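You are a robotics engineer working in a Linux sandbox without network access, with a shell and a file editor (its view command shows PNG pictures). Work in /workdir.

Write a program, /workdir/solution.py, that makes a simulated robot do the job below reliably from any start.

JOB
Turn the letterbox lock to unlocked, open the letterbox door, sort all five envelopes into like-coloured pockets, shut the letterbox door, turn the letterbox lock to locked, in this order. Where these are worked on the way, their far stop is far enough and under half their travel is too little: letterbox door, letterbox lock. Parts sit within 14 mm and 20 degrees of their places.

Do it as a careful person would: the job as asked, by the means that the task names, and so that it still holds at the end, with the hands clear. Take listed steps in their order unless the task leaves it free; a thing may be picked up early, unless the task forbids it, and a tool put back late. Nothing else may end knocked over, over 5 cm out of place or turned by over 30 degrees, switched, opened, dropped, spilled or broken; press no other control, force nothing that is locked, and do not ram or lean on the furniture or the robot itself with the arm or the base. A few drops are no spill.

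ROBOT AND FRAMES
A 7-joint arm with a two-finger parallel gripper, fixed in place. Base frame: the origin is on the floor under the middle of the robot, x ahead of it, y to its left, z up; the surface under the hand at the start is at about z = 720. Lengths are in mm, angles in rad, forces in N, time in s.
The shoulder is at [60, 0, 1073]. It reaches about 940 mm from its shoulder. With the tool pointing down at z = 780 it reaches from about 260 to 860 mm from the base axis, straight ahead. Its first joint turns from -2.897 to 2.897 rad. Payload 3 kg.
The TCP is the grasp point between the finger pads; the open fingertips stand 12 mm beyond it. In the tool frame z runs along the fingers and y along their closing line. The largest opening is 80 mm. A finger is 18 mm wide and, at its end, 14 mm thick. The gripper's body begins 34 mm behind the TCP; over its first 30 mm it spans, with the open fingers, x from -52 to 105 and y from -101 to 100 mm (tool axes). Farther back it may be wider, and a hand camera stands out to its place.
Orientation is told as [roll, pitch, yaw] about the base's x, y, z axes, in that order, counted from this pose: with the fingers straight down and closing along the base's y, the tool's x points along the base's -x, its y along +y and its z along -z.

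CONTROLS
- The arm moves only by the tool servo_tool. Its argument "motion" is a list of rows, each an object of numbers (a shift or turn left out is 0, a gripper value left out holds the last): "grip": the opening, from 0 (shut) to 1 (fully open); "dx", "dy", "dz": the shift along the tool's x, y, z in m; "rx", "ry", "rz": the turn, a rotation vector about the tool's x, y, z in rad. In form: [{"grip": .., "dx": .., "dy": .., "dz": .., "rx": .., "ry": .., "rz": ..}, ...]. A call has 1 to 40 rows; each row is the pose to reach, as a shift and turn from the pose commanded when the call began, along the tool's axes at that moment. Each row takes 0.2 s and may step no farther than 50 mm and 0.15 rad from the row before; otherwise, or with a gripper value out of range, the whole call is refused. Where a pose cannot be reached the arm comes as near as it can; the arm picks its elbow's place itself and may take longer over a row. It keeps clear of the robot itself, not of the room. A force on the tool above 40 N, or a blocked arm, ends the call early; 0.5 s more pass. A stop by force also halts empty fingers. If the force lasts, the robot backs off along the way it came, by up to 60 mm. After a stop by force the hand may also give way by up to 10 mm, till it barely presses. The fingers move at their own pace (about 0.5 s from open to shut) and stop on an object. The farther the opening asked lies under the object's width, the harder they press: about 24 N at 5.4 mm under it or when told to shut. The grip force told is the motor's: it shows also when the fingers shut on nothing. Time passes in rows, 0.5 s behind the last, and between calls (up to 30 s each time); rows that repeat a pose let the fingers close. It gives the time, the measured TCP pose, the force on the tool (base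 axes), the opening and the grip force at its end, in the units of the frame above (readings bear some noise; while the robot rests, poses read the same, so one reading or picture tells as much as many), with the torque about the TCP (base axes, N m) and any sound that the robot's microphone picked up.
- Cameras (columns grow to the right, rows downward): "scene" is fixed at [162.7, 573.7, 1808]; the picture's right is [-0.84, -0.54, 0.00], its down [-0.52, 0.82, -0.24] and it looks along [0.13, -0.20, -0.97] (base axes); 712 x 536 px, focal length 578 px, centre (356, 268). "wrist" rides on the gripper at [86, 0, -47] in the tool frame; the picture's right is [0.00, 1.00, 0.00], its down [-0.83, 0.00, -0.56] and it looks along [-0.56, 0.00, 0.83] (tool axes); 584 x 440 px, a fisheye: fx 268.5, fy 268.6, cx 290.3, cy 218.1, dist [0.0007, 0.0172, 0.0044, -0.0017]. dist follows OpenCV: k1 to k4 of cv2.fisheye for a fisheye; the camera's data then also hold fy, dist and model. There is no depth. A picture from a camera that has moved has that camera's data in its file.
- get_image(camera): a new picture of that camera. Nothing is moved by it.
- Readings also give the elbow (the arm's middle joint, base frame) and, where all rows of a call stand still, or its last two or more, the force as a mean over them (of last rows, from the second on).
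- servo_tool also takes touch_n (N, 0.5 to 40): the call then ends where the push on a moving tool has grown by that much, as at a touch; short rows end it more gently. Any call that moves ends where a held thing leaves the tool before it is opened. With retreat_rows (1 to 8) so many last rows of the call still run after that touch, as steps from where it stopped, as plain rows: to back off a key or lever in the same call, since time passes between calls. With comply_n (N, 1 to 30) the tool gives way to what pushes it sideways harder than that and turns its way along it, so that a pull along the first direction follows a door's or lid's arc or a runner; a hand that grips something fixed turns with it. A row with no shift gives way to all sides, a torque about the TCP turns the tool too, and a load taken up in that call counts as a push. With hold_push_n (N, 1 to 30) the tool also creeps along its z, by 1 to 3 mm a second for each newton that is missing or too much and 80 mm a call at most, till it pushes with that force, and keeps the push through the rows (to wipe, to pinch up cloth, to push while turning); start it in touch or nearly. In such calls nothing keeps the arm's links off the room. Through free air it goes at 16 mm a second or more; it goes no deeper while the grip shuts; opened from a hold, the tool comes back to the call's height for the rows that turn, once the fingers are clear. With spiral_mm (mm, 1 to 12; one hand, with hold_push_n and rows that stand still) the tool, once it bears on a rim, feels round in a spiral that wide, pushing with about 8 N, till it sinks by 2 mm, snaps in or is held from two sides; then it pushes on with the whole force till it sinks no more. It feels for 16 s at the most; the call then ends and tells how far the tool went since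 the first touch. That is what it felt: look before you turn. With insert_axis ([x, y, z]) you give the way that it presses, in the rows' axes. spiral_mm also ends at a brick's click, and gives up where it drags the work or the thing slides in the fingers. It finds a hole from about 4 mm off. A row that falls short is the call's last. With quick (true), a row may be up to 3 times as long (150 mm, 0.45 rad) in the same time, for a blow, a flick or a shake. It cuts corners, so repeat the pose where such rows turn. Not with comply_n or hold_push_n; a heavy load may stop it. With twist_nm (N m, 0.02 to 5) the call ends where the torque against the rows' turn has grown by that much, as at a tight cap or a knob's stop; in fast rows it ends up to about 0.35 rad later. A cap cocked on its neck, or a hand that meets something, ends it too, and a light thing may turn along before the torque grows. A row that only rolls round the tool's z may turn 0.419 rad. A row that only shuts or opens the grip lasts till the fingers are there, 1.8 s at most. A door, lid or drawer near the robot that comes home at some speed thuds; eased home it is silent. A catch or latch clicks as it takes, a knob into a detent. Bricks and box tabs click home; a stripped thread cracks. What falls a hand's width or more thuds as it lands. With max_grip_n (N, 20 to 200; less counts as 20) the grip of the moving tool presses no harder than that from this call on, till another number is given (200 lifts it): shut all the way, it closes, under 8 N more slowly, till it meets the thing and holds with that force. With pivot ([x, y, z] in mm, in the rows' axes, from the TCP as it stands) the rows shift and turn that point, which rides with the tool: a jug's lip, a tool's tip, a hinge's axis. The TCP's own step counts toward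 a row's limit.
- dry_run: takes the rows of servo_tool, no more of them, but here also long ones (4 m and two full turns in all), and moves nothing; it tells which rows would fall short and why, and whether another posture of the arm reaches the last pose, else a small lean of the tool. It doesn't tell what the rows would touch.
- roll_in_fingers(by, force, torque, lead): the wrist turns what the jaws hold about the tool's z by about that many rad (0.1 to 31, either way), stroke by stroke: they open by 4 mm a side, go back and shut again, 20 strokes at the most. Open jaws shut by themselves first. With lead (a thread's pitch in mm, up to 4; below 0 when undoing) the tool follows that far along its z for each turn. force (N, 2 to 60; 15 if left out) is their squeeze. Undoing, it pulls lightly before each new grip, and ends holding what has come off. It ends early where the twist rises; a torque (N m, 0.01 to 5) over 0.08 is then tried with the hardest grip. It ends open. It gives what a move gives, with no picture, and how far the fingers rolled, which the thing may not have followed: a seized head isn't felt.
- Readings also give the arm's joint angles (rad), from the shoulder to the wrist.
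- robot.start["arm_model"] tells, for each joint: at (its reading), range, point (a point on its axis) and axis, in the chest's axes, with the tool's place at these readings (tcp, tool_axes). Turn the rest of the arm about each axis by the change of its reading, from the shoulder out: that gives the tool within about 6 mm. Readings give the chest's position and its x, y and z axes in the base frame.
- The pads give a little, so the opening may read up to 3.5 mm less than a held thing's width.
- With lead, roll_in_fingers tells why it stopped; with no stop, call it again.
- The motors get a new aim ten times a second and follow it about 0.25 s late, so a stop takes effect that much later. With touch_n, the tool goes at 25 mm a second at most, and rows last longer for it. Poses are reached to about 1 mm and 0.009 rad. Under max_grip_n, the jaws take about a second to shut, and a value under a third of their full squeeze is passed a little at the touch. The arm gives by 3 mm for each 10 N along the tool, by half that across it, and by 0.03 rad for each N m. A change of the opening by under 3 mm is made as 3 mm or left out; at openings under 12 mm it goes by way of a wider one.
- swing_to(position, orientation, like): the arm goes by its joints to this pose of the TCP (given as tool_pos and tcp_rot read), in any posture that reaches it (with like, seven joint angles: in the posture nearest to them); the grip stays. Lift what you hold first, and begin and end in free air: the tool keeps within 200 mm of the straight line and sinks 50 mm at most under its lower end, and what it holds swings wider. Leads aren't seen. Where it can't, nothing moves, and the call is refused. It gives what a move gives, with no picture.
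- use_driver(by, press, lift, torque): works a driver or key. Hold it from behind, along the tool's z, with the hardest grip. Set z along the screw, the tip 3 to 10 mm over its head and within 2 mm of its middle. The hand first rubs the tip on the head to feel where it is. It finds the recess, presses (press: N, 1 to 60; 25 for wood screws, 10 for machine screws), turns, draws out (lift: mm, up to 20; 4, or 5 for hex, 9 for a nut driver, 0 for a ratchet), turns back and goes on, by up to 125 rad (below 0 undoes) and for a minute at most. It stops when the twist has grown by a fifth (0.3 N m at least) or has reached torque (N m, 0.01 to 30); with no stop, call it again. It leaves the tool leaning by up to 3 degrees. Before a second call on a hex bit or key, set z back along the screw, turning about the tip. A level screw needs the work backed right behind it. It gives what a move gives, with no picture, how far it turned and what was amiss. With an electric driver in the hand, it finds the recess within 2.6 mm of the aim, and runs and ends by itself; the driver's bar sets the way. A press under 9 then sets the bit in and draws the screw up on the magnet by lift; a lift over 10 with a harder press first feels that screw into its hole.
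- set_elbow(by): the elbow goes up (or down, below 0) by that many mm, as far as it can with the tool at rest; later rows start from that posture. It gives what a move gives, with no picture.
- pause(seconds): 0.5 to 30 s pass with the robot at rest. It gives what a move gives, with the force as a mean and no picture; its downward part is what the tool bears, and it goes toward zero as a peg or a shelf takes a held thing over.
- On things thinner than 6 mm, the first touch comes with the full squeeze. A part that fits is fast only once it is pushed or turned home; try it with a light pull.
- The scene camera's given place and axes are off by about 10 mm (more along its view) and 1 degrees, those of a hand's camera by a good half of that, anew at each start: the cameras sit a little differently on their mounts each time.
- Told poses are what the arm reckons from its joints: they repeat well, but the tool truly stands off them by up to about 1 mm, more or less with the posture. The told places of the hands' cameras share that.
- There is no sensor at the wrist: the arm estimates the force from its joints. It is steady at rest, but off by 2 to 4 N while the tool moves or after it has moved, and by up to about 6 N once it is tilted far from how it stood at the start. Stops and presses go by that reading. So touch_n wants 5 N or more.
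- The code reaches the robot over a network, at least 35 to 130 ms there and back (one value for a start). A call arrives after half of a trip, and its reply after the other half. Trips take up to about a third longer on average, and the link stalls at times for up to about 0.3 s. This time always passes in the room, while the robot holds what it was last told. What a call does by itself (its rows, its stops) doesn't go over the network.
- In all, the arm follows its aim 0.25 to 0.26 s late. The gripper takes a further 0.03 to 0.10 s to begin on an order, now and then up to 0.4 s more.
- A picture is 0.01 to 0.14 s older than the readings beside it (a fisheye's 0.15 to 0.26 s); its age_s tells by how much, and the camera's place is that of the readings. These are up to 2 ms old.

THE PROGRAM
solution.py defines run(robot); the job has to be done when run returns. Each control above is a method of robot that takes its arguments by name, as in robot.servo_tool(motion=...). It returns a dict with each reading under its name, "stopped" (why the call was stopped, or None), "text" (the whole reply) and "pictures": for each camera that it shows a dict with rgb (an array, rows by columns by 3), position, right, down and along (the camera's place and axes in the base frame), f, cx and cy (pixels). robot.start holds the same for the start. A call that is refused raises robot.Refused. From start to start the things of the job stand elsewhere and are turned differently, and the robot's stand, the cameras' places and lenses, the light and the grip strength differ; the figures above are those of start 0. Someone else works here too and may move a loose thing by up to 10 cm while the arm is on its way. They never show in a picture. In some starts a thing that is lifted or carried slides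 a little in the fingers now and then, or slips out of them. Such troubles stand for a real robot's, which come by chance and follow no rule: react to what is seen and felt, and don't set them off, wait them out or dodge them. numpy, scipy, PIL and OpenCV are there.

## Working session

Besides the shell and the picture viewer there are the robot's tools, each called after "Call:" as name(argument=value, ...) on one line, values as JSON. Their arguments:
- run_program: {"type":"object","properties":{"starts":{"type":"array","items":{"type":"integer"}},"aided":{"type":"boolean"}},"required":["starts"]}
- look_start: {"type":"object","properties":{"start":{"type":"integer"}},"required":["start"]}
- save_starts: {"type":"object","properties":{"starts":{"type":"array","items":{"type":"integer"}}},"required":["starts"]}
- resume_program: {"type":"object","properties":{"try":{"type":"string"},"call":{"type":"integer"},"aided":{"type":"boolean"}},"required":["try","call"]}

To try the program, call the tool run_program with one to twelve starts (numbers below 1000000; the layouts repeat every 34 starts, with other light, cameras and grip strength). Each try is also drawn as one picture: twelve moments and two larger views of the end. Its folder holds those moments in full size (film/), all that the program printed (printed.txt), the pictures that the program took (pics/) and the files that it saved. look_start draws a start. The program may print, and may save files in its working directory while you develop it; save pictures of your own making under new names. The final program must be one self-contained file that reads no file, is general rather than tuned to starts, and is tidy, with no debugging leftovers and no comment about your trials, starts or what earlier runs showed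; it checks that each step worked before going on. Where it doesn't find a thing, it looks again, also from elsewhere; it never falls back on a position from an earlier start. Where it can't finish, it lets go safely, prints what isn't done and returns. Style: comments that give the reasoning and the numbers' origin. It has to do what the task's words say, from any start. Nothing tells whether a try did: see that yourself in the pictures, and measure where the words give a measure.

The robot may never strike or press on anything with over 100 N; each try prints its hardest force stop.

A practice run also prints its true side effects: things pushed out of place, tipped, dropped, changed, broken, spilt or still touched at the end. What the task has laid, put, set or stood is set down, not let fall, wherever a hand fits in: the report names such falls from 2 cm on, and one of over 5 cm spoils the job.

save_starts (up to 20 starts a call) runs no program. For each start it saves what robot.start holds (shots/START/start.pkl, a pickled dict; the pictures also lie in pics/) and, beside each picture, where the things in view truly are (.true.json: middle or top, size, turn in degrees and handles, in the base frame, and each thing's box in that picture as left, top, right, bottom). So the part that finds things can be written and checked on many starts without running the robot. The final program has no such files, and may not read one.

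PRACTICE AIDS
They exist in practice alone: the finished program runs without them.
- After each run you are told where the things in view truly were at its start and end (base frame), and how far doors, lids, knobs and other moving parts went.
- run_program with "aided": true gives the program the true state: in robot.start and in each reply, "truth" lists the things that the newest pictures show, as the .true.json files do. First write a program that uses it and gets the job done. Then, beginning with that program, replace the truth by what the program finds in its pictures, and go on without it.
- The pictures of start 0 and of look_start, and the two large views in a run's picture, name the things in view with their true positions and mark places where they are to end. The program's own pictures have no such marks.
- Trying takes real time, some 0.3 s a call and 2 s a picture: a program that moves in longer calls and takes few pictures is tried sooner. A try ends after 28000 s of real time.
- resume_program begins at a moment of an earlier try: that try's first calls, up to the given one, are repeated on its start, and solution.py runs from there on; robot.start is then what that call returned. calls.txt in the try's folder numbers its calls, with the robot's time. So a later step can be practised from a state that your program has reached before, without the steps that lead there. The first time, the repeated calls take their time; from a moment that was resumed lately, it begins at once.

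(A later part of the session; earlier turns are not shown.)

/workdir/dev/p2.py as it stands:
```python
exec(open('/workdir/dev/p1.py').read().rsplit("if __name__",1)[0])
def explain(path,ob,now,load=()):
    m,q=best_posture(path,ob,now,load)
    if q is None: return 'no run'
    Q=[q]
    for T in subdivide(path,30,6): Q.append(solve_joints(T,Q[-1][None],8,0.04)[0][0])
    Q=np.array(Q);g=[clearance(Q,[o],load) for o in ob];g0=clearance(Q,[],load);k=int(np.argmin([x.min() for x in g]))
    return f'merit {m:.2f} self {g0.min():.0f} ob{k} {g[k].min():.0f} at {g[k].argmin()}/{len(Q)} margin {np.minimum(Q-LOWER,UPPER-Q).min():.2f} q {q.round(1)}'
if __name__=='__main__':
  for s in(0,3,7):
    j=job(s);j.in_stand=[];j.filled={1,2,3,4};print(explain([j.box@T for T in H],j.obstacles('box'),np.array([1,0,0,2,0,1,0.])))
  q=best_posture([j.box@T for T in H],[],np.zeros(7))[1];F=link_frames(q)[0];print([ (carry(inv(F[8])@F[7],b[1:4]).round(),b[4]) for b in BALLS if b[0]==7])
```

```bash
cd /workdir/dev; cat src/b_plan.py src/c_arm.py
```

```text
# ------------------------------------------------------------------ arm model and planning

# Link lengths and twists (a, d, sign of alpha) that reproduce robot.start['arm_model'], with the
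# signs and zeros of its joint readings.
LINKS = ((0, 333, 0), (0, 0, -1), (0, 316, 1), (82.5, 0, 1), (-82.5, 384, -1), (0, 0, 1), (88, 0, 1))
JOINT_SIGN = np.array([1, 1, 1, -1, 1, -1, 1.0])
JOINT_ZERO = np.array([0, 0, 0, 0, 0, np.pi, np.pi / 4])
LOWER = np.array([-2.862, -1.727, -2.862, 0.105, -2.862, -0.575, -3.647])
UPPER = np.array([2.862, 1.727, 2.862, 3.036, 2.862, 3.124, 2.076])
ARM_FOOT = shift(60, 0, 740)
FLANGE_TO_TCP = shift(z=207) @ turn('z', 135)
HAND = 8

# Balls that cover the robot's outline as the scene camera shows it: link, x, y, z, radius.
BALLS = np.array(
    [(0, 0, 0, 60, 95), (0, -70, 0, 50, 80), (1, 0, -80, 0, 60), (1, 0, -30, 0, 60),
     (1, 0, 0, -120, 60), (1, 0, 0, -170, 60), (2, 0, 0, 30, 60), (2, 0, 0, 80, 60),
     (2, 0, -120, 0, 60), (2, 0, -170, 0, 60), (3, 0, 0, -60, 55), (3, 0, 0, -100, 60),
     (3, 80, 60, 0, 55), (3, 80, 20, 0, 55), (4, 0, 0, 20, 55), (4, 0, 0, 60, 55),
     (4, -80, 95, 0, 60), (4, -80, 60, 0, 55), (5, 0, 55, 0, 55), (5, 0, 80, 0, 50),
     (5, 0, 0, -220, 60), (5, 0, 45, -175, 50), (5, 0, 75, -135, 38), (5, 0, 88, -95, 36),
     (5, 0, 92, -55, 38), (6, 0, 0, 0, 52), (6, 45, 10, 0, 50), (6, 88, 35, 0, 50),
     (6, 88, -15, 0, 48), (7, 0, 0, 70, 46), (7, 25, 45, 82, 25), (7, 45, 25, 82, 25),
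     (7, 42, 62, 85, 22), (7, 62, 42, 85, 22)]
    + [(HAND, 0, y, -53, 21) for y in np.linspace(-84, 84, 9)]           # gripper body, front
    + [(HAND, 0, y, -88, 30) for y in np.linspace(-74, 74, 7)]           # gripper body, rear
    + [(HAND, x, y, z, 13) for x, z in ((93, -54), (103, -68), (86, -68)) for y in (-5, 5)]
    + [(HAND, 58, 0, -86, 14), (HAND, -36, 0, -60, 22)]                  # camera arm, side box
    + [(HAND, 0, y, z, r) for y in (-22, 22) for z, r in ((0, 14), (-22, 18))])   # fingers

POLE = (-170, 180)    # where the scene camera's pole stands on the robot's own pedestal
ROOM = 960            # the wall and the desk's lamp are a metre or more from the base
CEILING = 1600        # the scene camera hangs above this


def link_frames(q):
    """For each posture (row of q) the frames of the foot, the seven links and the tool."""
    angle = np.atleast_2d(q) * JOINT_SIGN + JOINT_ZERO
    c, s = np.cos(angle), np.sin(angle)
    F = np.empty((len(angle), 9, 4, 4))
    F[:, 0] = ARM_FOOT
    A = np.zeros((len(angle), 4, 4))
    A[:, 3, 3] = 1
    for i, (a, d, sin_a) in enumerate(LINKS):
        cos_a = 1 - abs(sin_a)
        A[:, 0, 0], A[:, 0, 1], A[:, 0, 3] = c[:, i], -s[:, i], a
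        A[:, 1, 0], A[:, 1, 1], A[:, 1, 2:] = s[:, i] * cos_a, c[:, i] * cos_a, (-sin_a, -sin_a * d)
        A[:, 2, 0], A[:, 2, 1], A[:, 2, 2:] = s[:, i] * sin_a, c[:, i] * sin_a, (cos_a, cos_a * d)
        F[:, i + 1] = F[:, i] @ A
    F[:, HAND] = F[:, 7] @ FLANGE_TO_TCP
    return F


def jacobian(F):
    """With 300 mm weighed like one radian."""
    axes = F[:, 1:8, :3, 2] * JOINT_SIGN[:, None]
    levers = F[:, HAND:, :3, 3] - F[:, 1:8, :3, 3]
    return np.concatenate([np.cross(axes, levers) / 300, axes], 2).transpose(0, 2, 1)


def solve_joints(T, q, rounds, margin):
    """Moves each posture to the pose T by the least joint motion, as the robot's own servo does.
    Gives the postures that got there and their indices."""
    for i in range(rounds + 1):
        F = link_frames(q)
        spin = Rotation.from_matrix(T[:3, :3] @ F[:, HAND, :3, :3].transpose(0, 2, 1)).as_rotvec()
        error = np.c_[(T[:3, 3] - F[:, HAND, :3, 3]) / 300, spin]
        size = np.linalg.norm(error, axis=1)
        if i == rounds or size.max() < 1e-3:
            break
        J = jacobian(F)
        Jt = J.transpose(0, 2, 1)
        damping = (1e-4 + 0.03 * size[:, None, None] ** 2) * np.eye(6)
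        dq = (Jt @ np.linalg.solve(J @ Jt + damping, error[..., None]))[..., 0]
        dq *= 0.5 / np.maximum(np.abs(dq).max(1, keepdims=True), 0.5)
        q = np.clip(q + dq, LOWER + margin, UPPER - margin)
    good = np.flatnonzero(size < 4e-3)
    return q[good], good


def block(frame, low, high, worked=False):
    """An obstacle. The hand may come near one that it works on; the arm may not."""
    low, high = np.array(low, float), np.array(high, float)
    return frame @ shift(*(low + high) / 2), (high - low) / 2, worked


def clearance(q, obstacles, load=()):
    """For each posture, the least gap to the obstacles, the room and the robot itself.
    The load is points in the tool's frame that outline what the hand holds."""
    balls = np.vstack([BALLS] + [(HAND, *point, 4) for point in load])
    link, radius = balls[:, 0].astype(int), balls[:, 4]
    F = link_frames(q)[:, link]
    P = np.einsum('nsij,sj->nsi', F[..., :3, :3], balls[:, 1:4]) + F[..., :3, 3]
    moving = link >= 3
    gaps = [(np.minimum.reduce([ROOM - np.hypot(P[..., 0], P[..., 1]), CEILING - P[..., 2],
                                np.linalg.norm(P[..., :2] - POLE, axis=2) - 35]) - radius)[:, moving]]
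    for frame, half, worked in obstacles:
        part = moving & (link < 7) if worked else moving
        d = np.abs((P[:, part] - frame[:3, 3]) @ frame[:3, :3]) - half
        gaps.append(np.linalg.norm(np.maximum(d, 0), axis=2) + np.minimum(d.max(2), 0) - radius[part])
    forearm = (link == 4) | (link == 5) & (balls[:, 3] < 0)
    for a, b, spare in ((link <= 2, link >= 5, -15), (forearm, link == HAND, 10)):
        d = np.linalg.norm(P[:, a, None] - P[:, None, b], axis=3) - radius[a, None] - radius[b]
        gaps.append(d.min(2) + spare)
    return np.min([g.min(1) for g in gaps], 0)


def best_posture(path, obstacles, now, load=()):
    """The posture at the path's first pose from which the servo runs the whole path best: clear
    of everything, off the joint limits and off singular postures. Gives its merit (below 0: not
    to be used) and the posture."""
    rng = np.random.default_rng(0)
    heading = np.arctan2(path[0][1, 3], path[0][0, 3] - ARM_FOOT[0, 3])
    upright = np.array([heading, 0.3, 0, 1.9, 0, 0.9, -0.8])
    seeds = np.vstack([now, upright + rng.normal(0, 1, (40, 7)) * [.2, .2, .2, .2, .2, .2, 1.5],
                       upright + rng.normal(0, 1, (240, 7)) * [.8, .4, 1.1, .4, 1.8, .6, 1.7]])
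    q, _ = solve_joints(path[0], np.clip(seeds, LOWER, UPPER), 35, 0.15)
    q = q[np.unique((q / 0.1).round(), axis=0, return_index=True)[1]]
    runs = q[:, None]
    for T in subdivide(path, 30, 6):
        if not len(runs):
            break
        q, good = solve_joints(T, runs[:, -1], 8, 0.04)
        smooth = np.abs(q - runs[good, -1]).max(1) < 0.4
        runs = np.concatenate([runs[good], q[:, None]], 1)[smooth]
    if not len(runs):
        return -np.inf, None
    each = runs.reshape(-1, 7)
    gap = clearance(each, obstacles, load).reshape(len(runs), -1).min(1)
    margin = np.minimum(runs - LOWER, UPPER - runs).min((1, 2))
    agility = np.linalg.svd(jacobian(link_frames(each)), compute_uv=False)[:, -1]
    agility = agility.reshape(len(runs), -1).min(1)
    merit = (2 * np.sqrt(np.clip(gap / 40, 0, 1)) + 1.5 * np.sqrt(np.minimum(margin / 0.4, 1))
             + np.minimum(agility / 0.2, 1) + np.where(gap < 2, gap - 10, 0)
             - 0.06 * np.linalg.norm(runs[:, 0] - now, axis=1)
             - 0.06 * np.linalg.norm(runs[:, 0] - upright, axis=1))
    return merit.max(), runs[merit.argmax(), 0]


def find_route(a, b, obstacles, load=()):
    """Postures to go through, on straight lines in joint space, to get from a to b."""
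    at_ends = clearance(np.array([a, b]), obstacles, load)

    def free(u, v):
        q = np.linspace(u, v, int(np.abs(v - u).max() / 0.04) + 2)
        # 35 mm is wanted; near an end that has less, it is enough to be gaining on that.
        wanted = np.minimum.reduce([np.full(len(q), 35.0)] + [
            gap - 3 + 40 * np.abs(q - end).max(1) for end, gap in zip((a, b), at_ends)])
        return (clearance(q, obstacles, load) >= wanted).all()

    if free(a, b):
        return [b]
    # Grow one tree from each end through roomy postures, nearest first, till the two meet.
    rng = np.random.default_rng(0)
    from_a, from_b = [[a]], [[b]]
    for spread in (0.2, 0.4, 0.6, 0.9, 1.3):
        vias = a + (b - a) * rng.uniform(0, 1, (120, 1)) + rng.normal(0, spread, (120, 7))
        vias = np.clip(vias, LOWER + 0.15, UPPER - 0.15)
        vias = vias[clearance(vias, obstacles, load) > 55]
        detour = np.linalg.norm(vias - a, axis=1) + np.linalg.norm(vias - b, axis=1)
        for via in vias[np.argsort(detour)][:40]:
            ways = []
            for tree in (from_a, from_b):
                near = sorted(tree, key=lambda way: np.linalg.norm(way[-1] - via) + 0.5 * len(way))
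                ways.append(next((way for way in near[:3] if free(way[-1], via)), None))
                if ways[-1]:
                    tree.append(ways[-1] + [via])
            if all(ways):
                return ways[0][1:] + [via] + ways[1][::-1]
    raise Trouble('no free way for the arm')


# ------------------------------------------------------------------ driving the arm

TOOL_AT_REST = np.diag([-1.0, 1, -1])    # the tool's axes when tcp_rot reads zero


class Arm:
    def __init__(self, robot):
        self.robot = robot
        self.reply = robot.start
        self.aim = self.pose    # the pose last commanded: servo rows count from there
        self.load = ()          # outline of what the fingers hold, in the tool's frame

    @property
    def pose(self):
        T = shift(*self.reply['tool_pos'])
        T[:3, :3] = Rotation.from_euler('xyz', self.reply['tcp_rot']).as_matrix() @ TOOL_AT_REST
        return T

    @property
    def joints(self):
        return np.array(self.reply['joint angles'])

    @property
    def opening(self):
        return self.reply['opening']

    def move(self, poses, step=25, **options):
        """Runs straight from pose to pose at step mm a row. Gives True if a touch that was asked
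        for with touch_n ended the move; any other stop or shortfall is trouble."""
        todo = subdivide([self.aim] + list(poses), step, min(7.5, 0.5 * step + 0.5))
        while todo:
            batch, todo = todo[:40], todo[40:]
            rows = []
            for T in batch:
                D = inv(self.aim) @ T
                values = [*D[:3, 3] / 1000, *Rotation.from_matrix(D[:3, :3]).as_rotvec()]
                rows.append(dict(zip(('dx', 'dy', 'dz', 'rx', 'ry', 'rz'), map(float, values))))
            self.reply = self.robot.servo_tool(motion=rows, **options)
            distance, angle = apart(batch[-1], self.pose)
            if self.reply['stopped'] or distance > 6 or angle > 3:
                self.aim = self.pose
                if self.reply['stopped'] and 'touch_n' in options:
                    return True
                raise Trouble('the arm stopped short: %s' % (self.reply['stopped'] or 'out of reach'))
            self.aim = batch[-1]
        return False

    def grip(self, opening):
        self.reply = self.robot.servo_tool(motion=[{'grip': opening / 80}] * 4)

    def travel(self, goal, obstacles):
        """Goes to a posture. swing_to picks its own way, so it is given short hops."""
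        for _ in range(4):
            last = self.joints
            hops = []
            for via in find_route(last, goal, obstacles, self.load):
                hops += list(np.linspace(last, via, int(np.abs(via - last).max() / 0.6) + 2)[1:])
                last = via
            if all(self.swing(q) for q in hops):
                return
        raise Trouble('the arm does not take the posture asked for')

    def swing(self, q):
        T = link_frames(q)[0, HAND]
        angles = Rotation.from_matrix(T[:3, :3] @ TOOL_AT_REST).as_euler('xyz')
        try:
            self.reply = self.robot.swing_to(position=T[:3, 3].tolist(), orientation=angles.tolist(),
                                             like=q.tolist())
        except self.robot.Refused:
            return False
        if self.reply['stopped']:
            self.aim = self.pose
            raise Trouble('the arm stopped short: %s' % self.reply['stopped'])
        self.aim = T if apart(T, self.pose)[0] < 4 else self.pose
        return np.abs(q - self.joints).max() < 0.3

    def choose(self, paths, obstacles, enough):
        """Of paths that would all do, given in the order of liking, the index of the one to take
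        and the posture to start it in."""
        best = (0, None, None)
        for i, path in enumerate(paths):
            merit, q = best_posture(path, obstacles, self.joints, self.load)
            if merit - 0.03 * i > best[0]:
                best = (merit - 0.03 * i, i, q)
            if merit > enough:
                break
        if best[1] is None:
            raise Trouble('the arm cannot get there')
        return best[1:]
```

```bash
cd /workdir/dev; cat src/d_things.py src/f_job.py src/z_aided.py; cat mock.py
```

```text
# ------------------------------------------------------------------ the things, as measured

# Letterbox: x to the right, y inward, z up from the middle of its foot.
HINGE = (-86.0, -44.7, 0.0)
DOOR_STOP = 112.0
KEY = (59.0, -62.5, 143.0)     # middle of the key's bow, a disc of 23 x 6 that lies level when locked
KEY_PLAY = 13.0                # the lock follows the key this much later

# Rack: x along the pockets, y from the lowest pocket to the highest.
POCKET_Y = -54.0 + 32 * np.arange(5)
POCKET_RIM = 72.0 + 10 * np.arange(5)
POCKET_DEPTH = 60.0

# Stand: x along the envelopes, y the way they lean.
SLOT_Y = -48.0 + 32 * np.arange(4)
CARD = (220.0, 110.0)          # the envelopes in the stand
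CARD_TOP, CARD_LEAN = 116.0, 5.0
LETTER = (120.0, 230.0)        # the envelope in the letterbox


def door_frame(angle):
    """Takes a point of the shut door to where it is with the door this far open."""
    return turn('z', -angle, HINGE)


def letter_frame(corner, slew, lean):
    """The letter by its top right corner: x along its top edge, y up its length, z out of its
    front. Slew brings its right edge forward, lean its top."""
    return shift(*corner) @ turn('z', -slew) @ turn('x', 90 + lean)


def outline(x0, x1, y0, y1, step=25):
    corners = np.array([(x0, y0, 0), (x1, y0, 0), (x1, y1, 0), (x0, y1, 0)], float)
    return np.vstack([np.linspace(a, b, int(np.linalg.norm(b - a) / step) + 1, endpoint=False)
                      for a, b in zip(corners, np.roll(corners, -1, 0))])


# ------------------------------------------------------------------ the job

GRIP_DEPTH = 8.0

SLIDE = [((73.3, -17.3, 99.0), -26, 38, -98), ((48.1, -15.8, 99.4), -22, 42, -85),
         ((31.8, -15.6, 102.0), -16, 47, -75), ((18.6, -16.0, 107.1), -8, 51, -66)]
HOOK = [((21.9, -9.3, 99.4), -2, 52, -63), ((14.7, -9.9, 99.7), 4, 52, -60)]
PULL = [((13.5, -33.0, 104.1), 6, 43, -59), ((13.1, -55.3, 103.4), 10, 36, -57),
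        ((2.7, -63.9, 103.9), 16, 36, -49), ((-8.4, -73.1, 104.5), 23, 36, -40),
        ((-10.6, -82.9, 104.0), 28, 36, -34), ((-8.5, -89.5, 101.3), 32, 36, -33)]
UNHOOK = [((14.6, -116.6, 121.0), 34, 36, -33), ((46.3, -163.5, 162.2), 34, 36, -33)]
PINCH = shift(-11, -11, 0) @ turn('z', 62) @ turn('y', -90) @ turn('z', -90)
WITHDRAW = [((14, -11, 2), 30, 44), ((26, -22, 4), 26, 37), ((34, -36, 8), 20, 32),
            ((40, -55, 12), 12, 30), ((40, -80, 12), 6, 30), ((40, -110, 30), 6, 32),
            ((40, -130, 130), 6, 32)]


class Job:
    def __init__(self, robot):
        self.arm = Arm(robot)
        self.eyes = Eyes(robot, self.arm)
        self.box = self.rack = self.stand = None
        self.door = 0.0
        self.in_stand = {}
        self.filled = set()

    def obstacles(self, worked=''):
        box, door = self.box, self.box @ door_frame(self.door)
        out = [block(shift(), (-2000, -2000, 0), (2000, 2000, TABLE)),
               block(box, (-108, -50, 0), (108, 50, 292), 'box' in worked),
               block(self.rack, (-128, -86, 0), (128, 86, 10), 'rack' in worked),
               block(self.stand, (-118, -58, 0), (118, 58, 36), 'stand' in worked)]
        if 'door' not in worked:
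            out += [block(door, (-92, -50, 14), (92, -39, 278), 'box' in worked),
                    block(door, (-92, -50, 245), (92, -24, 278), 'box' in worked),
                    block(door, (47, -74, 100), (71, -20, 155), 'box' in worked)]
        for i, (y, rim) in enumerate(zip(POCKET_Y, POCKET_RIM)):
            out.append(block(self.rack, (-124, y - 10, 0), (124, y + 10, rim), 'rack' in worked))
            if i in self.filled:
                out.append(block(self.rack, (-115, y - 8, 0), (115, y + 17, rim + 50), 'rack' in worked))
        for i in self.in_stand:
            out.append(block(self.stand, (-111, SLOT_Y[i] - 4, 0), (111, SLOT_Y[i] + 8, CARD_TOP),
                             'stand' in worked))
        return out

    def enter(self, paths, worked='', enough=9):
        """Goes to the start of the best of these paths and gives its index."""
        i, q = self.arm.choose(paths, self.obstacles(worked), enough)
        self.arm.travel(q, self.obstacles())
        return i

    # -------------------------------------------------------------- key and door

    def key_grip(self, slant, angle):
        stand_off = 69 + 0.8 * max(0, slant - 51)
        return turn('y', angle, KEY) @ hand((KEY[0], -stand_off, KEY[2]), -slant, 0, -90)

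    def turn_key(self, start, end, pull):
        def strokes(slant):
            turning = [self.key_grip(slant, a) for a in np.linspace(start, end, 18)]
            if pull:
                turning += [self.key_grip(slant, a) for a in np.linspace(end, 90, 3)]
            pulling = [door_frame(a) @ turning[-1] for a in np.linspace(0, pull, 8)]
            return [drawn_back(turning[0], 70)], turning, pulling, [drawn_back(pulling[-1], 45)]

        slants = (45, 38, 51, 32, 56)
        self.arm.grip(80)
        i = self.enter([[self.box @ T for part in strokes(s) for T in part] for s in slants], 'box', 3.0)
        print('slant', slants[i])
        _, turning, pulling, leaving = strokes(slants[i])
        self.look('key')
        self.arm.grip(24)
        self.arm.move([self.box @ turning[0]], 8)
        self.arm.grip(0)
        self.note('gripped')
        self.arm.move([self.box @ T for T in turning], 6)
        self.note('turned')
        if pull:
            self.arm.move([self.box @ T for T in pulling], 5)
        self.arm.grip(24)
        self.arm.move([self.box @ T for T in leaving], 8)
        self.door = pull
        self.look('keyleft')

    def push_door(self, target):
        opening = target > self.door
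        side, lead = (-27, -12) if opening else (-59, 9)

        def strokes(flip):
            T = shift(70, side, 268) @ turn('z', 90 + flip) @ turn('x', 180)
            arc = [door_frame(a) @ T for a in np.linspace(self.door + lead, target, 24)]
            off = door_frame(target + lead / 2) @ T
            return [self.box @ T for T in [raised(arc[0], 90)] + arc + [off, raised(off, 90)]]

        self.arm.grip(0)
        path = strokes((0, 180)[self.enter([strokes(0), strokes(180)], 'box door')])
        self.arm.move(path[1:2], 12)
        self.arm.move(path[2:-4], 8)
        self.arm.move(path[-4:-1], 3)
        self.arm.move(path[-1:], 20)
        self.door = target
        self.look('pushed')

    def view_door(self):
        self.arm.grip(80)
        for n, (position, yaw, pitch, roll) in enumerate((
                ((0, -170, 250), 0, 55, 0), ((90, -150, 240), 35, 52, 0), ((-90, -150, 240), -35, 52, 0),
                ((20, -170, 250), -20, 45, -75), ((-20, -170, 250), 20, 45, 75), ((0, -200, 270), 0, 38, 180))):
            try:
                self.enter([[self.box @ hand(position, yaw, pitch, roll)]])
            except Trouble as e:
                print('view', n, e)
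                continue
            self.look('door%d' % n)

    # -------------------------------------------------------------- envelopes from the stand

    def seated(self, pocket, height, lean):
        """The middle of an envelope's top edge when it stands on the floor of a pocket."""
        floor = POCKET_RIM[pocket] - POCKET_DEPTH
        return self.rack @ shift(0, POCKET_Y[pocket], floor) @ turn('x', -lean) @ shift(z=height)

    def sort_card(self, slot, pocket):
        arm = self.arm

        def grip(edge, flip, along):
            return edge @ turn('z', flip) @ shift(along, 0, -GRIP_DEPTH) @ turn('x', 180)

        def load(along):
            return carry(inv(grip(shift(), 0, along)) @ turn('x', 90), outline(-110, 110, -110, -10))

        def taking(flip, along):
            T = grip(self.in_stand[slot], flip, along)
            return [drawn_back(T, 140), T, drawn_back(T, 165)]

        def placing(flip, along):
            T = grip(self.seated(pocket, CARD[1], 0), flip, along)
            return [raised(T, 165), T, raised(T, 130)]

        best = (0, None, None)
        for along in (0, 50, -50, 90, -90):
            merits = [[best_posture(way(flip, along), self.obstacles(worked), arm.joints)[0]
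                       for flip in (0, 180)] for way, worked in ((taking, 'stand'), (placing, 'rack'))]
            merit = min(map(max, merits)) - abs(along) / 200
            if merit > best[0]:
                best = (merit, along)
            if merit > 3.4:
                break
        along = best[1]
        print('along', best)
        arm.grip(14)
        flip = 180 * self.enter([taking(0, along), taking(180, along)], 'stand')
        self.look('stand%d' % slot)
        path = taking(flip, along)
        arm.move([drawn_back(path[1], 30)], 20)
        if arm.move(path[1:2], 5, touch_n=8):
            print('TOUCH at pick')
        arm.grip(0)
        self.note('gripped')
        arm.move([drawn_back(path[1], 40)], 8)
        arm.move(path[2:], 20)
        del self.in_stand[slot]
        arm.load = load(along)
        self.look('lifted%d' % slot)
        flip = 180 * self.enter([placing(0, along), placing(180, along)], 'rack')
        self.look('rack%d' % pocket)
        T = placing(flip, along)[1]
        arm.move([raised(T, 85)], 20)
        self.look('rim%d' % pocket)
        T = placing(flip, along)[1]
        touched = arm.move([raised(T, -2)], 5, touch_n=7)
        print('touched', touched, (arm.pose[:3, 3] - T[:3, 3]).round(1), arm.reply['wrist_force'])
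        T = shift(*arm.aim[:3, 3] - T[:3, 3]) @ grip(self.seated(pocket, CARD[1], 4), flip, along)
        arm.move([T], 4)
        arm.grip(12)
        arm.load = ()
        arm.move([raised(T, 30)], 8)
        arm.move([raised(T, 140)], 25)
        self.filled.add(pocket)
        self.look('placed%d' % pocket)

    # -------------------------------------------------------------- the letter

    def tip_letter(self):
        arm = self.arm
        slide, hook, pull, unhook = ([hand(*row) for row in rows] for rows in (SLIDE, HOOK, PULL, UNHOOK))
        way_in = [shift(-8) @ drawn_back(slide[0], 130), shift(-6) @ drawn_back(slide[0], 16),
                  drawn_back(slide[0], 12)]
        arm.grip(80)
        self.enter([[self.box @ hand((10, -170, 240), 0, 50, 0)]])
        self.look('open')
        self.enter([[self.box @ T for T in way_in + slide + hook + pull + unhook]], 'box')
        self.look('prehook')
        for part, step in ((way_in[:2], 10), (way_in[2:] + slide[:1], 4), (slide[1:], 4), (hook, 4), (pull, 8),
                           (unhook[:1], 5), (unhook[1:], 10)):
            arm.move([self.box @ T for T in part], step)
            self.note('hook')
        self.look('tipped')

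    def take_letter(self):
        arm = self.arm

        def strokes():
            corner, slew, lean = self.letter
            at = letter_frame(corner, slew, lean + 30) @ shift(z=-2) @ PINCH
            out = [shift(*at[:3, 3] + by) @ letter_frame((0, 0, 0), s, l) @ shift(11, 11, 0) @ PINCH
                   for by, s, l in WITHDRAW]
            way_in = [shift(5, -15) @ drawn_back(at, 80), drawn_back(at, 35), at]
            return [self.box @ T for T in way_in], [self.box @ T for T in out]

        arm.grip(80)
        self.enter([sum(strokes(), [])], 'box')
        self.look('prepinch')
        way_in, out = strokes()
        arm.grip(40)
        arm.move(way_in[:2], 10)
        arm.move(way_in[2:], 4)
        arm.grip(14)
        arm.grip(0)
        self.note('pinched')
        arm.move(out[:5], 6)
        arm.move(out[5:], 15)
        arm.load = carry(inv(PINCH), outline(-120, 0, -230, 0))
        self.look('taken')

    def place_letter(self, pocket):
        arm = self.arm

        def strokes(flip, tilt):
            # the letter's frame with its right edge up and its foot toward +x
            edge = self.seated(pocket, LETTER[0], 0) @ turn('z', flip)
            far = (115, 0, -LETTER[0])
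            def pose(t): return edge @ turn('y', t, far) @ shift(-115) @ turn('x', 90) @ turn('z', 90) @ PINCH
            T = pose(tilt)
            return [raised(T, 170), raised(T, 90), T, raised(drawn_back(T, 30), 10), raised(drawn_back(T, 30), 120)]

        options = [(flip, tilt) for tilt in (0, 5, 10, 15) for flip in (0, 180)]
        option = options[self.enter([strokes(*o) for o in options], 'rack', 3.0)]
        print('option', option)
        self.look('lrack')
        arm.move(strokes(*option)[1:2], 15)
        self.look('lrim')
        path = strokes(*option)
        arm.move(path[2:3], 5, touch_n=7)
        self.look('lin')
        arm.grip(12)
        arm.load = ()
        arm.move(path[3:4], 6)
        arm.move(path[4:], 20)
        self.filled.add(pocket)
        self.look('lplaced')

    def run(self):
        arm = self.arm
        arm.move([raised(arm.pose, max(0, 1150 - arm.pose[2, 3]))])
        self.look('survey', True)
        self.view_door()
        self.turn_key(0, 90 + KEY_PLAY, 35)
        self.push_door(DOOR_STOP + 1)
        self.door = DOOR_STOP
        for slot, pocket in ((1, 4), (3, 3), (0, 2), (2, 1)):
            self.sort_card(slot, pocket)
        self.tip_letter()
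        self.take_letter()
        self.place_letter(0)
        self.push_door(-0.5)
        self.door = 0
        self.turn_key(90, -KEY_PLAY, 0)


import pickle
class Eyes:
    def __init__(s, robot, arm): s.robot=robot; s.arm=arm; s.truth={}; s.n=0
def _upd(s, r):
    tr=r.get('truth')
    if tr:
        for t in (tr['things'] if isinstance(tr,dict) else tr): s.eyes.truth[t['name']]=t
def _note(s, tag):
    _upd(s,s.arm.reply);t=s.eyes.truth;b=t.get('letterbox',{});o=''
    if 'brown envelope' in t and s.box is not None:
        e=t['brown envelope'];o=f"{carry(inv(s.box),e['centre']).round(1)} y{e['yaw']-yaw_of(s.box):.0f} t{e['tilt']} {e['foot_top_z']}"
    print(tag,'t',s.arm.reply['time_s'],'op',s.arm.opening,s.arm.reply['grasp_force'],'box',b.get('centre'),b.get('yaw'),b.get('tilt'),'door',t.get('letterbox door',{}).get('now'),'lock',t.get('letterbox lock',{}).get('now'),'env',o,s.arm.reply.get('sound',''),flush=True)
def _look(s, tag, scene=False):
    e=s.eyes;ps={}
    for cam in (('scene','wrist') if scene else ('wrist',)):
        r=e.robot.get_image(camera=cam);ps[cam]=dict(r['pictures'][cam]);_upd(s,r)
    if tag=='survey': _upd(s,e.robot.start)
    t=e.truth
    for cam,p in ps.items():
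        p.update(T=s.arm.pose,q=s.arm.joints,opening=s.arm.opening,truth=dict(t));im=p.pop('rgb');n=f'v{e.n:02d}_{tag}_{cam}'
        cv2.imwrite(n+'.png',im[...,::-1]);pickle.dump(p,open(n+'.pkl','wb'))
    e.n+=1
    if 'letterbox' in t: b=t['letterbox'];s.box=on_table(*b['centre'][:2],b['yaw'])
    else:
        d=t['letterbox door'];pv=np.array(d['pivot'][:2]);h=np.array(d['handles'][0][:2]);a=np.degrees(np.arctan2(*(h-pv)[::-1])-np.arctan2(-62.6+44.7,145))
        s.box=on_table(*pv,a)@shift(86,44.7)
    b=t['sorting rack'];s.rack=on_table(*b['centre'][:2],b['yaw'])
    names=('purple','teal','red','orange')
    if s.stand is None:
        E=np.array([t[c+' envelope']['centre'][:2] for c in names]);s.stand=on_table(*E.mean(0),t['red envelope']['yaw'])@shift(0,-2);s.in_stand=dict.fromkeys(range(4))
    if 'letter stand' in t: b=t['letter stand'];s.stand=on_table(*b['centre'][:2],b['yaw'])
    for i in s.in_stand:
        b=t[names[i]+' envelope'];s.in_stand[i]=shift(*b['centre'])@turn('z',b['yaw'])@turn('x',-5)@shift(z=55)
    if 'brown envelope' in t:
        b=t['brown envelope'];c=carry(inv(s.box),b['centre']);lean=b['tilt']-90
        ph=(yaw_of(s.box)+90-b['yaw']+180)%360-180
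        s.letter=(c+carry(letter_frame((0,0,0),32,lean),(60,115,0)),32,lean)
    s.note(tag)
Job.note=_note;Job.look=_look
def run(robot):
    j=Job(robot)
    if len(j.arm.reply.get('truth') or [])==0: print('no truth')
    try: j.run()
    except Trouble as e:
        import traceback;traceback.print_exc(file=__import__('sys').stdout)
exec(open('/workdir/dev/p2.py').read().rsplit("if __name__",1)[0])
import time,builtins
class Mock:
    class Refused(Exception): pass
    def __init__(s): s.q=np.array([.9,-.2,0,2.3,0,1.05,.9]);s.start=s.rep();s.swings=0
    def rep(s):
        T=link_frames(s.q)[0,8];return {'tool_pos':T[:3,3],'tcp_rot':Rotation.from_matrix(T[:3,:3]@TOOL_AT_REST).as_euler('xyz'),'joint angles':s.q,'stopped':None,'opening':1,'wrist_force':0}
    def servo_tool(s,motion,**k):
        T0=link_frames(s.q)[0,8]
        for r in motion:
            T=T0@twist([*(1000*r.get(a,0) for a in('dx','dy','dz')),*(np.degrees(r.get(a,0)) for a in('rx','ry','rz'))]);q,_=solve_joints(T,s.q[None],10,0.0)
            if not len(q): break
            s.q=q[0]
        return s.rep()
    def swing_to(s,position,orientation,like): s.q=np.array(like);s.swings+=1;return s.rep()
class Eyes:
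    def __init__(s,*a): pass
OUT=[]
def look(s,tag,scene=False): pass
Job.look=look;Job.note=lambda *a:0
_ch=Arm.choose
def ch(s,paths,ob,enough):
    i,q=_ch(s,paths,ob,enough);path=paths[i];Q=[q]
    for T in subdivide(path,30,6): Q.append(solve_joints(T,Q[-1][None],8,0.04)[0][0])
    Q=np.array(Q);OUT.append(f'{sys._getframe(2).f_code.co_name[:6]}{i}:{clearance(Q,ob,s.load).min():.0f}/{np.minimum(Q-LOWER,UPPER-Q).min():.2f}');return i,q
Arm.choose=ch
for s in map(int,sys.argv[1:]):
    r=Mock();j=job(s);j.arm=Arm(r);j.door=0;j.letter=(np.array([0,-91,222.]),32,18)
    j.in_stand={i:j.stand@shift(0,SLOT_Y[i]+7,116)@turn('x',-5) for i in range(4)};OUT.clear();t=time.time()
    print=lambda *a:OUT.append('A%d'%a[1][1]) if a[0]=='along' and a[1][1] else (OUT.append(str(a)) if a[0]=='view' else 0)
    try: j.run()
    except Trouble as e:
        import traceback;OUT.append('FAIL '+str(e)+' '+' '.join(f.name for f in traceback.extract_tb(e.__traceback__)))
    builtins.print(s,f'{time.time()-t:.0f}s',r.swings,*[o for o in OUT if not o.startswith(('view_d','sort_c','push_d')) or float(o.split(':')[1].split('/')[0])<25 or float(o.split('/')[1])<.2],flush=True)
```

```bash
cd /workdir; cd dev; cat p2.py; cat layouts.py; cat vis.py; cat mont.py; cat t3.py; ls /workdir /workdir/tries 2>/dev/null | head -80
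```

```text
exec(open('/workdir/dev/p1.py').read().rsplit("if __name__",1)[0])
def explain(path,ob,now,load=()):
    m,q=best_posture(path,ob,now,load)
    if q is None: return 'no run'
    Q=[q]
    for T in subdivide(path,30,6): Q.append(solve_joints(T,Q[-1][None],8,0.04)[0][0])
    Q=np.array(Q);g=[clearance(Q,[o],load) for o in ob];g0=clearance(Q,[],load);k=int(np.argmin([x.min() for x in g]))
    return f'merit {m:.2f} self {g0.min():.0f} ob{k} {g[k].min():.0f} at {g[k].argmin()}/{len(Q)} margin {np.minimum(Q-LOWER,UPPER-Q).min():.2f} q {q.round(1)}'
if __name__=='__main__':
  for s in(0,3,7):
    j=job(s);j.in_stand=[];j.filled={1,2,3,4};print(explain([j.box@T for T in H],j.obstacles('box'),np.array([1,0,0,2,0,1,0.])))
  q=best_posture([j.box@T for T in H],[],np.zeros(7))[1];F=link_frames(q)[0];print([ (carry(inv(F[8])@F[7],b[1:4]).round(),b[4]) for b in BALLS if b[0]==7])
import json,os,numpy as np
def load(s):
    T={}
    for c in('wrist','scene'):
        for t in json.load(open(f'/workdir/shots/{s}/pics/000_{c}.true.json'))['things']: T[t['name']]=t
    return T
def poses(s):
    T=load(s);o={}
    if 'letterbox' in T: o['box']=(*T['letterbox']['centre'][:2],np.radians(T['letterbox']['yaw']))
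    else:
        d=T['letterbox door'];pv=np.array(d['pivot'][:2]);h=np.array(d['handles'][0][:2])
        a=np.arctan2(*(h-pv)[::-1])-np.arctan2(-62.6+44.7,145)
        R=np.array([[np.cos(a),-np.sin(a)],[np.sin(a),np.cos(a)]])
        o['box']=(*(pv-R@[-86,-44.7]),a)
    o['rack']=(*T['sorting rack']['centre'][:2],np.radians(T['sorting rack']['yaw']))
    E=np.array([T[c+' envelope']['centre'][:2] for c in('purple','teal','red','orange')]);a=np.radians(T['red envelope']['yaw'])
    o['env']=E
    o['stand']=(*(E.mean(0)-4*np.array([-np.sin(a),np.cos(a)])),a)
    return o
if __name__=='__main__':
    import cv2
    from mont import mont
    ims=[]
    for s in range(34):
        o=poses(s);im=np.full((400,330,3),255,np.uint8)
        P=lambda p:(int(30+p[0]/3),int(290-p[1]/3))
        def rect(c,sx,sy,col,off=(0,0)):
            R=np.array([[np.cos(c[2]),-np.sin(c[2])],[np.sin(c[2]),np.cos(c[2])]])
            cv2.polylines(im,[np.array([P(c[:2]+R@(np.array([i*sx/2,j*sy/2])+off)) for i,j in((1,1),(1,-1),(-1,-1),(-1,1))])],1,col,1,cv2.LINE_AA)
        rect(o['box'],215,100,(0,0,0));rect(o['rack'],256,172,(200,0,0));rect(o['stand'],236,116,(0,0,200));rect(o['box'],200,250,(0,200,0),(59,-62-34-125))
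        cv2.circle(im,P((60,0)),30,(0,0,0),1);cv2.putText(im,str(s),(5,390),0,1,(0,0,0),2)
        ims.append(im);print(s,{k:np.round([v[0],v[1],np.degrees(v[2])]).astype(int).tolist() for k,v in o.items() if k!='env'})
    mont(ims,'/workdir/dev/m1.png',9,0.66)
exec(open('/workdir/dev/xlib.py').read())
from scipy.optimize import least_squares
from mont import mont
np.set_printoptions(precision=2,suppress=True,linewidth=200)
L=lambda f:pickle.load(open(f,'rb'))
def camT(p,cal=None):
    C=T_(np.c_[p['right'],p['down'],p['along']],p['position'])
    return C if cal is None else C@T_(Rot.from_rotvec(cal[3:6]).as_matrix(),cal[:3])
def proj(p,P,cal=None):
    C=camT(p,cal);v=(P-C[:3,3])@C[:3,:3]
    if 'dist' not in p: return np.stack([p['f']*v[...,0]/v[...,2]+p['cx'],p['f']*v[...,1]/v[...,2]+p['cy']],-1)
    r=np.hypot(v[...,0],v[...,1])+1e-9;t=np.arctan2(r,v[...,2]);k=p['dist'];t2=t*t
    s=t*(1+t2*(k[0]+t2*(k[1]+t2*(k[2]+t2*k[3]))))/r
    return np.stack([p['f']*v[...,0]*s+p['cx'],p['fy']*v[...,1]*s+p['cy']],-1)
def ray(p,uv,cal=None):
    uv=np.asarray(uv,float);x=(uv[...,0]-p['cx'])/p['f'];y=(uv[...,1]-p['cy'])/p.get('fy',p['f']);C=camT(p,cal)
    if 'dist' not in p: v=np.stack([x,y,np.ones_like(x)],-1)
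    else:
        r=np.hypot(x,y)+1e-12;t=r.copy();k=p['dist']
        for _ in range(8): t2=t*t;t=r/(1+t2*(k[0]+t2*(k[1]+t2*(k[2]+t2*k[3]))))
        v=np.stack([x/r*np.sin(t),y/r*np.sin(t),np.cos(t)],-1)
    v=v/np.linalg.norm(v,axis=-1,keepdims=True);return C[:3,3],v@C[:3,:3].T
def ap(T,P): return np.asarray(P,float)@T[:3,:3].T+T[:3,3]
def rect(p,F,ur,vr,res,cal=None):
    # plane z=0 of F ; image row 0 = v max
    u=np.arange(ur[0],ur[1],res);v=np.arange(vr[1],vr[0],-res);U,V=np.meshgrid(u,v)
    uv=proj(p,ap(F,np.stack([U,V,0*U],-1)),cal).astype(np.float32)
    return cv2.remap(p['rgb'][...,::-1],uv[...,0],uv[...,1],cv2.INTER_CUBIC)
def grid(im,ur,vr,res,step=10,gain=1):
    im=np.clip(im.astype(float)*gain,0,255).astype(np.uint8);o=im.copy()
    for u in range(int(np.ceil(ur[0]/step))*step,int(ur[1]),step):
        c=int(round((u-ur[0])/res));cv2.line(o,(c,0),(c,9999),(0,255,255) if u%(5*step)==0 else (255,255,0),1)
        if u%(2*step)==0: cv2.putText(im,str(u),(c-8,im.shape[0]-3),0,0.35,(0,0,255),1);cv2.putText(o,str(u),(c-8,im.shape[0]-3),0,0.35,(0,0,255),1)
    for v in range(int(np.ceil(vr[0]/step))*step,int(vr[1]),step):
        r=int(round((vr[1]-v)/res));cv2.line(o,(0,r),(9999,r),(0,255,255) if v%(5*step)==0 else (255,255,0),1)
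        if v%(2*step)==0: cv2.putText(im,str(v),(0,r+4),0,0.35,(0,0,255),1);cv2.putText(o,str(v),(0,r+4),0,0.35,(0,0,255),1)
    return cv2.addWeighted(im,0.75,o,0.25,0)
def rg(p,F,ur,vr,res,cal=None,gain=1,step=10): return grid(rect(p,F,ur,vr,res,cal),ur,vr,res,step,gain)
XZ=lambda y:T_(np.c_[[1,0,0],[0,0,1],[0,-1,0]],[0,y,0])
YZ=lambda x:T_(np.c_[[0,1,0],[0,0,1],[1,0,0]],[x,0,0])
XY=lambda z:T_(p=[0,0,z])
import sys,cv2,numpy as np
def mont(files,out,cols=3,scale=1.0,labels=None):
    ims=[cv2.imread(f) if isinstance(f,str) else f for f in files]
    h=max(i.shape[0] for i in ims); w=max(i.shape[1] for i in ims)
    rows=(len(ims)+cols-1)//cols
    M=np.zeros((rows*h,cols*w,3),np.uint8)
    for k,i in enumerate(ims):
        i=i.copy()
        lab=labels[k] if labels else (files[k][-34:] if isinstance(files[k],str) else str(k))
        cv2.putText(i,str(lab),(4,16),0,0.55,(0,255,255),1,cv2.LINE_AA)
        M[k//cols*h:k//cols*h+i.shape[0],k%cols*w:k%cols*w+i.shape[1]]=i
    if scale!=1: M=cv2.resize(M,None,fx=scale,fy=scale,interpolation=cv2.INTER_AREA if scale<1 else cv2.INTER_CUBIC)
    cv2.imwrite(out,M)
if __name__=='__main__':
    mont(sys.argv[4:],sys.argv[1],int(sys.argv[2]),float(sys.argv[3]))
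exec(open('/workdir/dev/vis.py').read())
d='/workdir/runs/008_start32/'
ps=[L(d+f'x_{i:02d}_wrist.pkl') for i in range(6)]
B=T_(rz(rad(-114)),[717,256,720])
sift=cv2.SIFT_create();fs=[]
ur,vr,res=(-75,75),(30,240),0.4
for p in ps:
    im=rect(p,B@XZ(-46),ur,vr,res);k,de=sift.detectAndCompute(cv2.cvtColor(im,cv2.COLOR_BGR2GRAY),None)
    xy=np.array([q.pt for q in k]);P=np.c_[ur[0]+xy[:,0]*res,np.full(len(xy),-46),vr[1]-xy[:,1]*res];fs.append((P,de,proj(p,ap(B,P))))
M=[]
for i in range(6):
    for j in range(i):
        for m,n in cv2.BFMatcher().knnMatch(fs[i][1],fs[j][1],2):
            a,b=fs[i][0][m.queryIdx],fs[j][0][m.trainIdx]
            if m.distance<0.7*n.distance and np.linalg.norm(a-b)<20 and np.linalg.norm(a[[0,2]]-[59,143])>22: M.append((i,j,*fs[i][2][m.queryIdx],*fs[j][2][m.trainIdx]))
M=np.array(M);print(len(M))
def hit(i,uv,v):
    o,dd=ray(ps[i],uv,v);Bi=np.linalg.inv(B@T_(rz(v[7])));o=ap(Bi,o);dd=dd@Bi[:3,:3].T;return o+dd*((v[6]-o[1])/dd[:,1])[:,None]
def res_(v):
    out=[]
    for i in range(6):
        for j in range(i):
            m=M[(M[:,0]==i)&(M[:,1]==j)]
            if len(m): out.append((hit(i,m[:,2:4],v)-hit(j,m[:,4:6],v))[:,[0,2]].ravel())
    return np.concatenate(out)
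r=least_squares(res_,[0,0,0,0,0,0,-46,0],loss='soft_l1',f_scale=0.3,x_scale=[1,1,1,.005,.005,.005,1,.005]);v=r.x
print(v[:3],np.degrees(v[3:6]),v[6],np.degrees(v[7]),np.median(np.abs(r.fun)),np.median(np.abs(res_(np.array([0,0,0,0,0,0,-46,0.])))))
print(np.sqrt(np.diag(np.linalg.inv(r.jac.T@r.jac)))*0.3)
np.save('/workdir/dev/cal32.npy',v)
Bc=B@T_(rz(v[7]))
a=[rg(ps[i],Bc@XZ(v[6]),(-120,120),(-10,300),0.33,v) for i in(0,3)]
h=[rg(p,p['T']@F,(-115,115),(-130,25),0.33) for p,F in((L(d+'x_15_scene.pkl'),YZ(0)),(L(d+'x_16_scene.pkl'),XZ(0)))]
cv2.imwrite('/workdir/dev/m1.png',np.hstack([*a,np.vstack(h)[:a[0].shape[0]]]))
/workdir:
dev
pics
runs
shots
solution.py
start0
```

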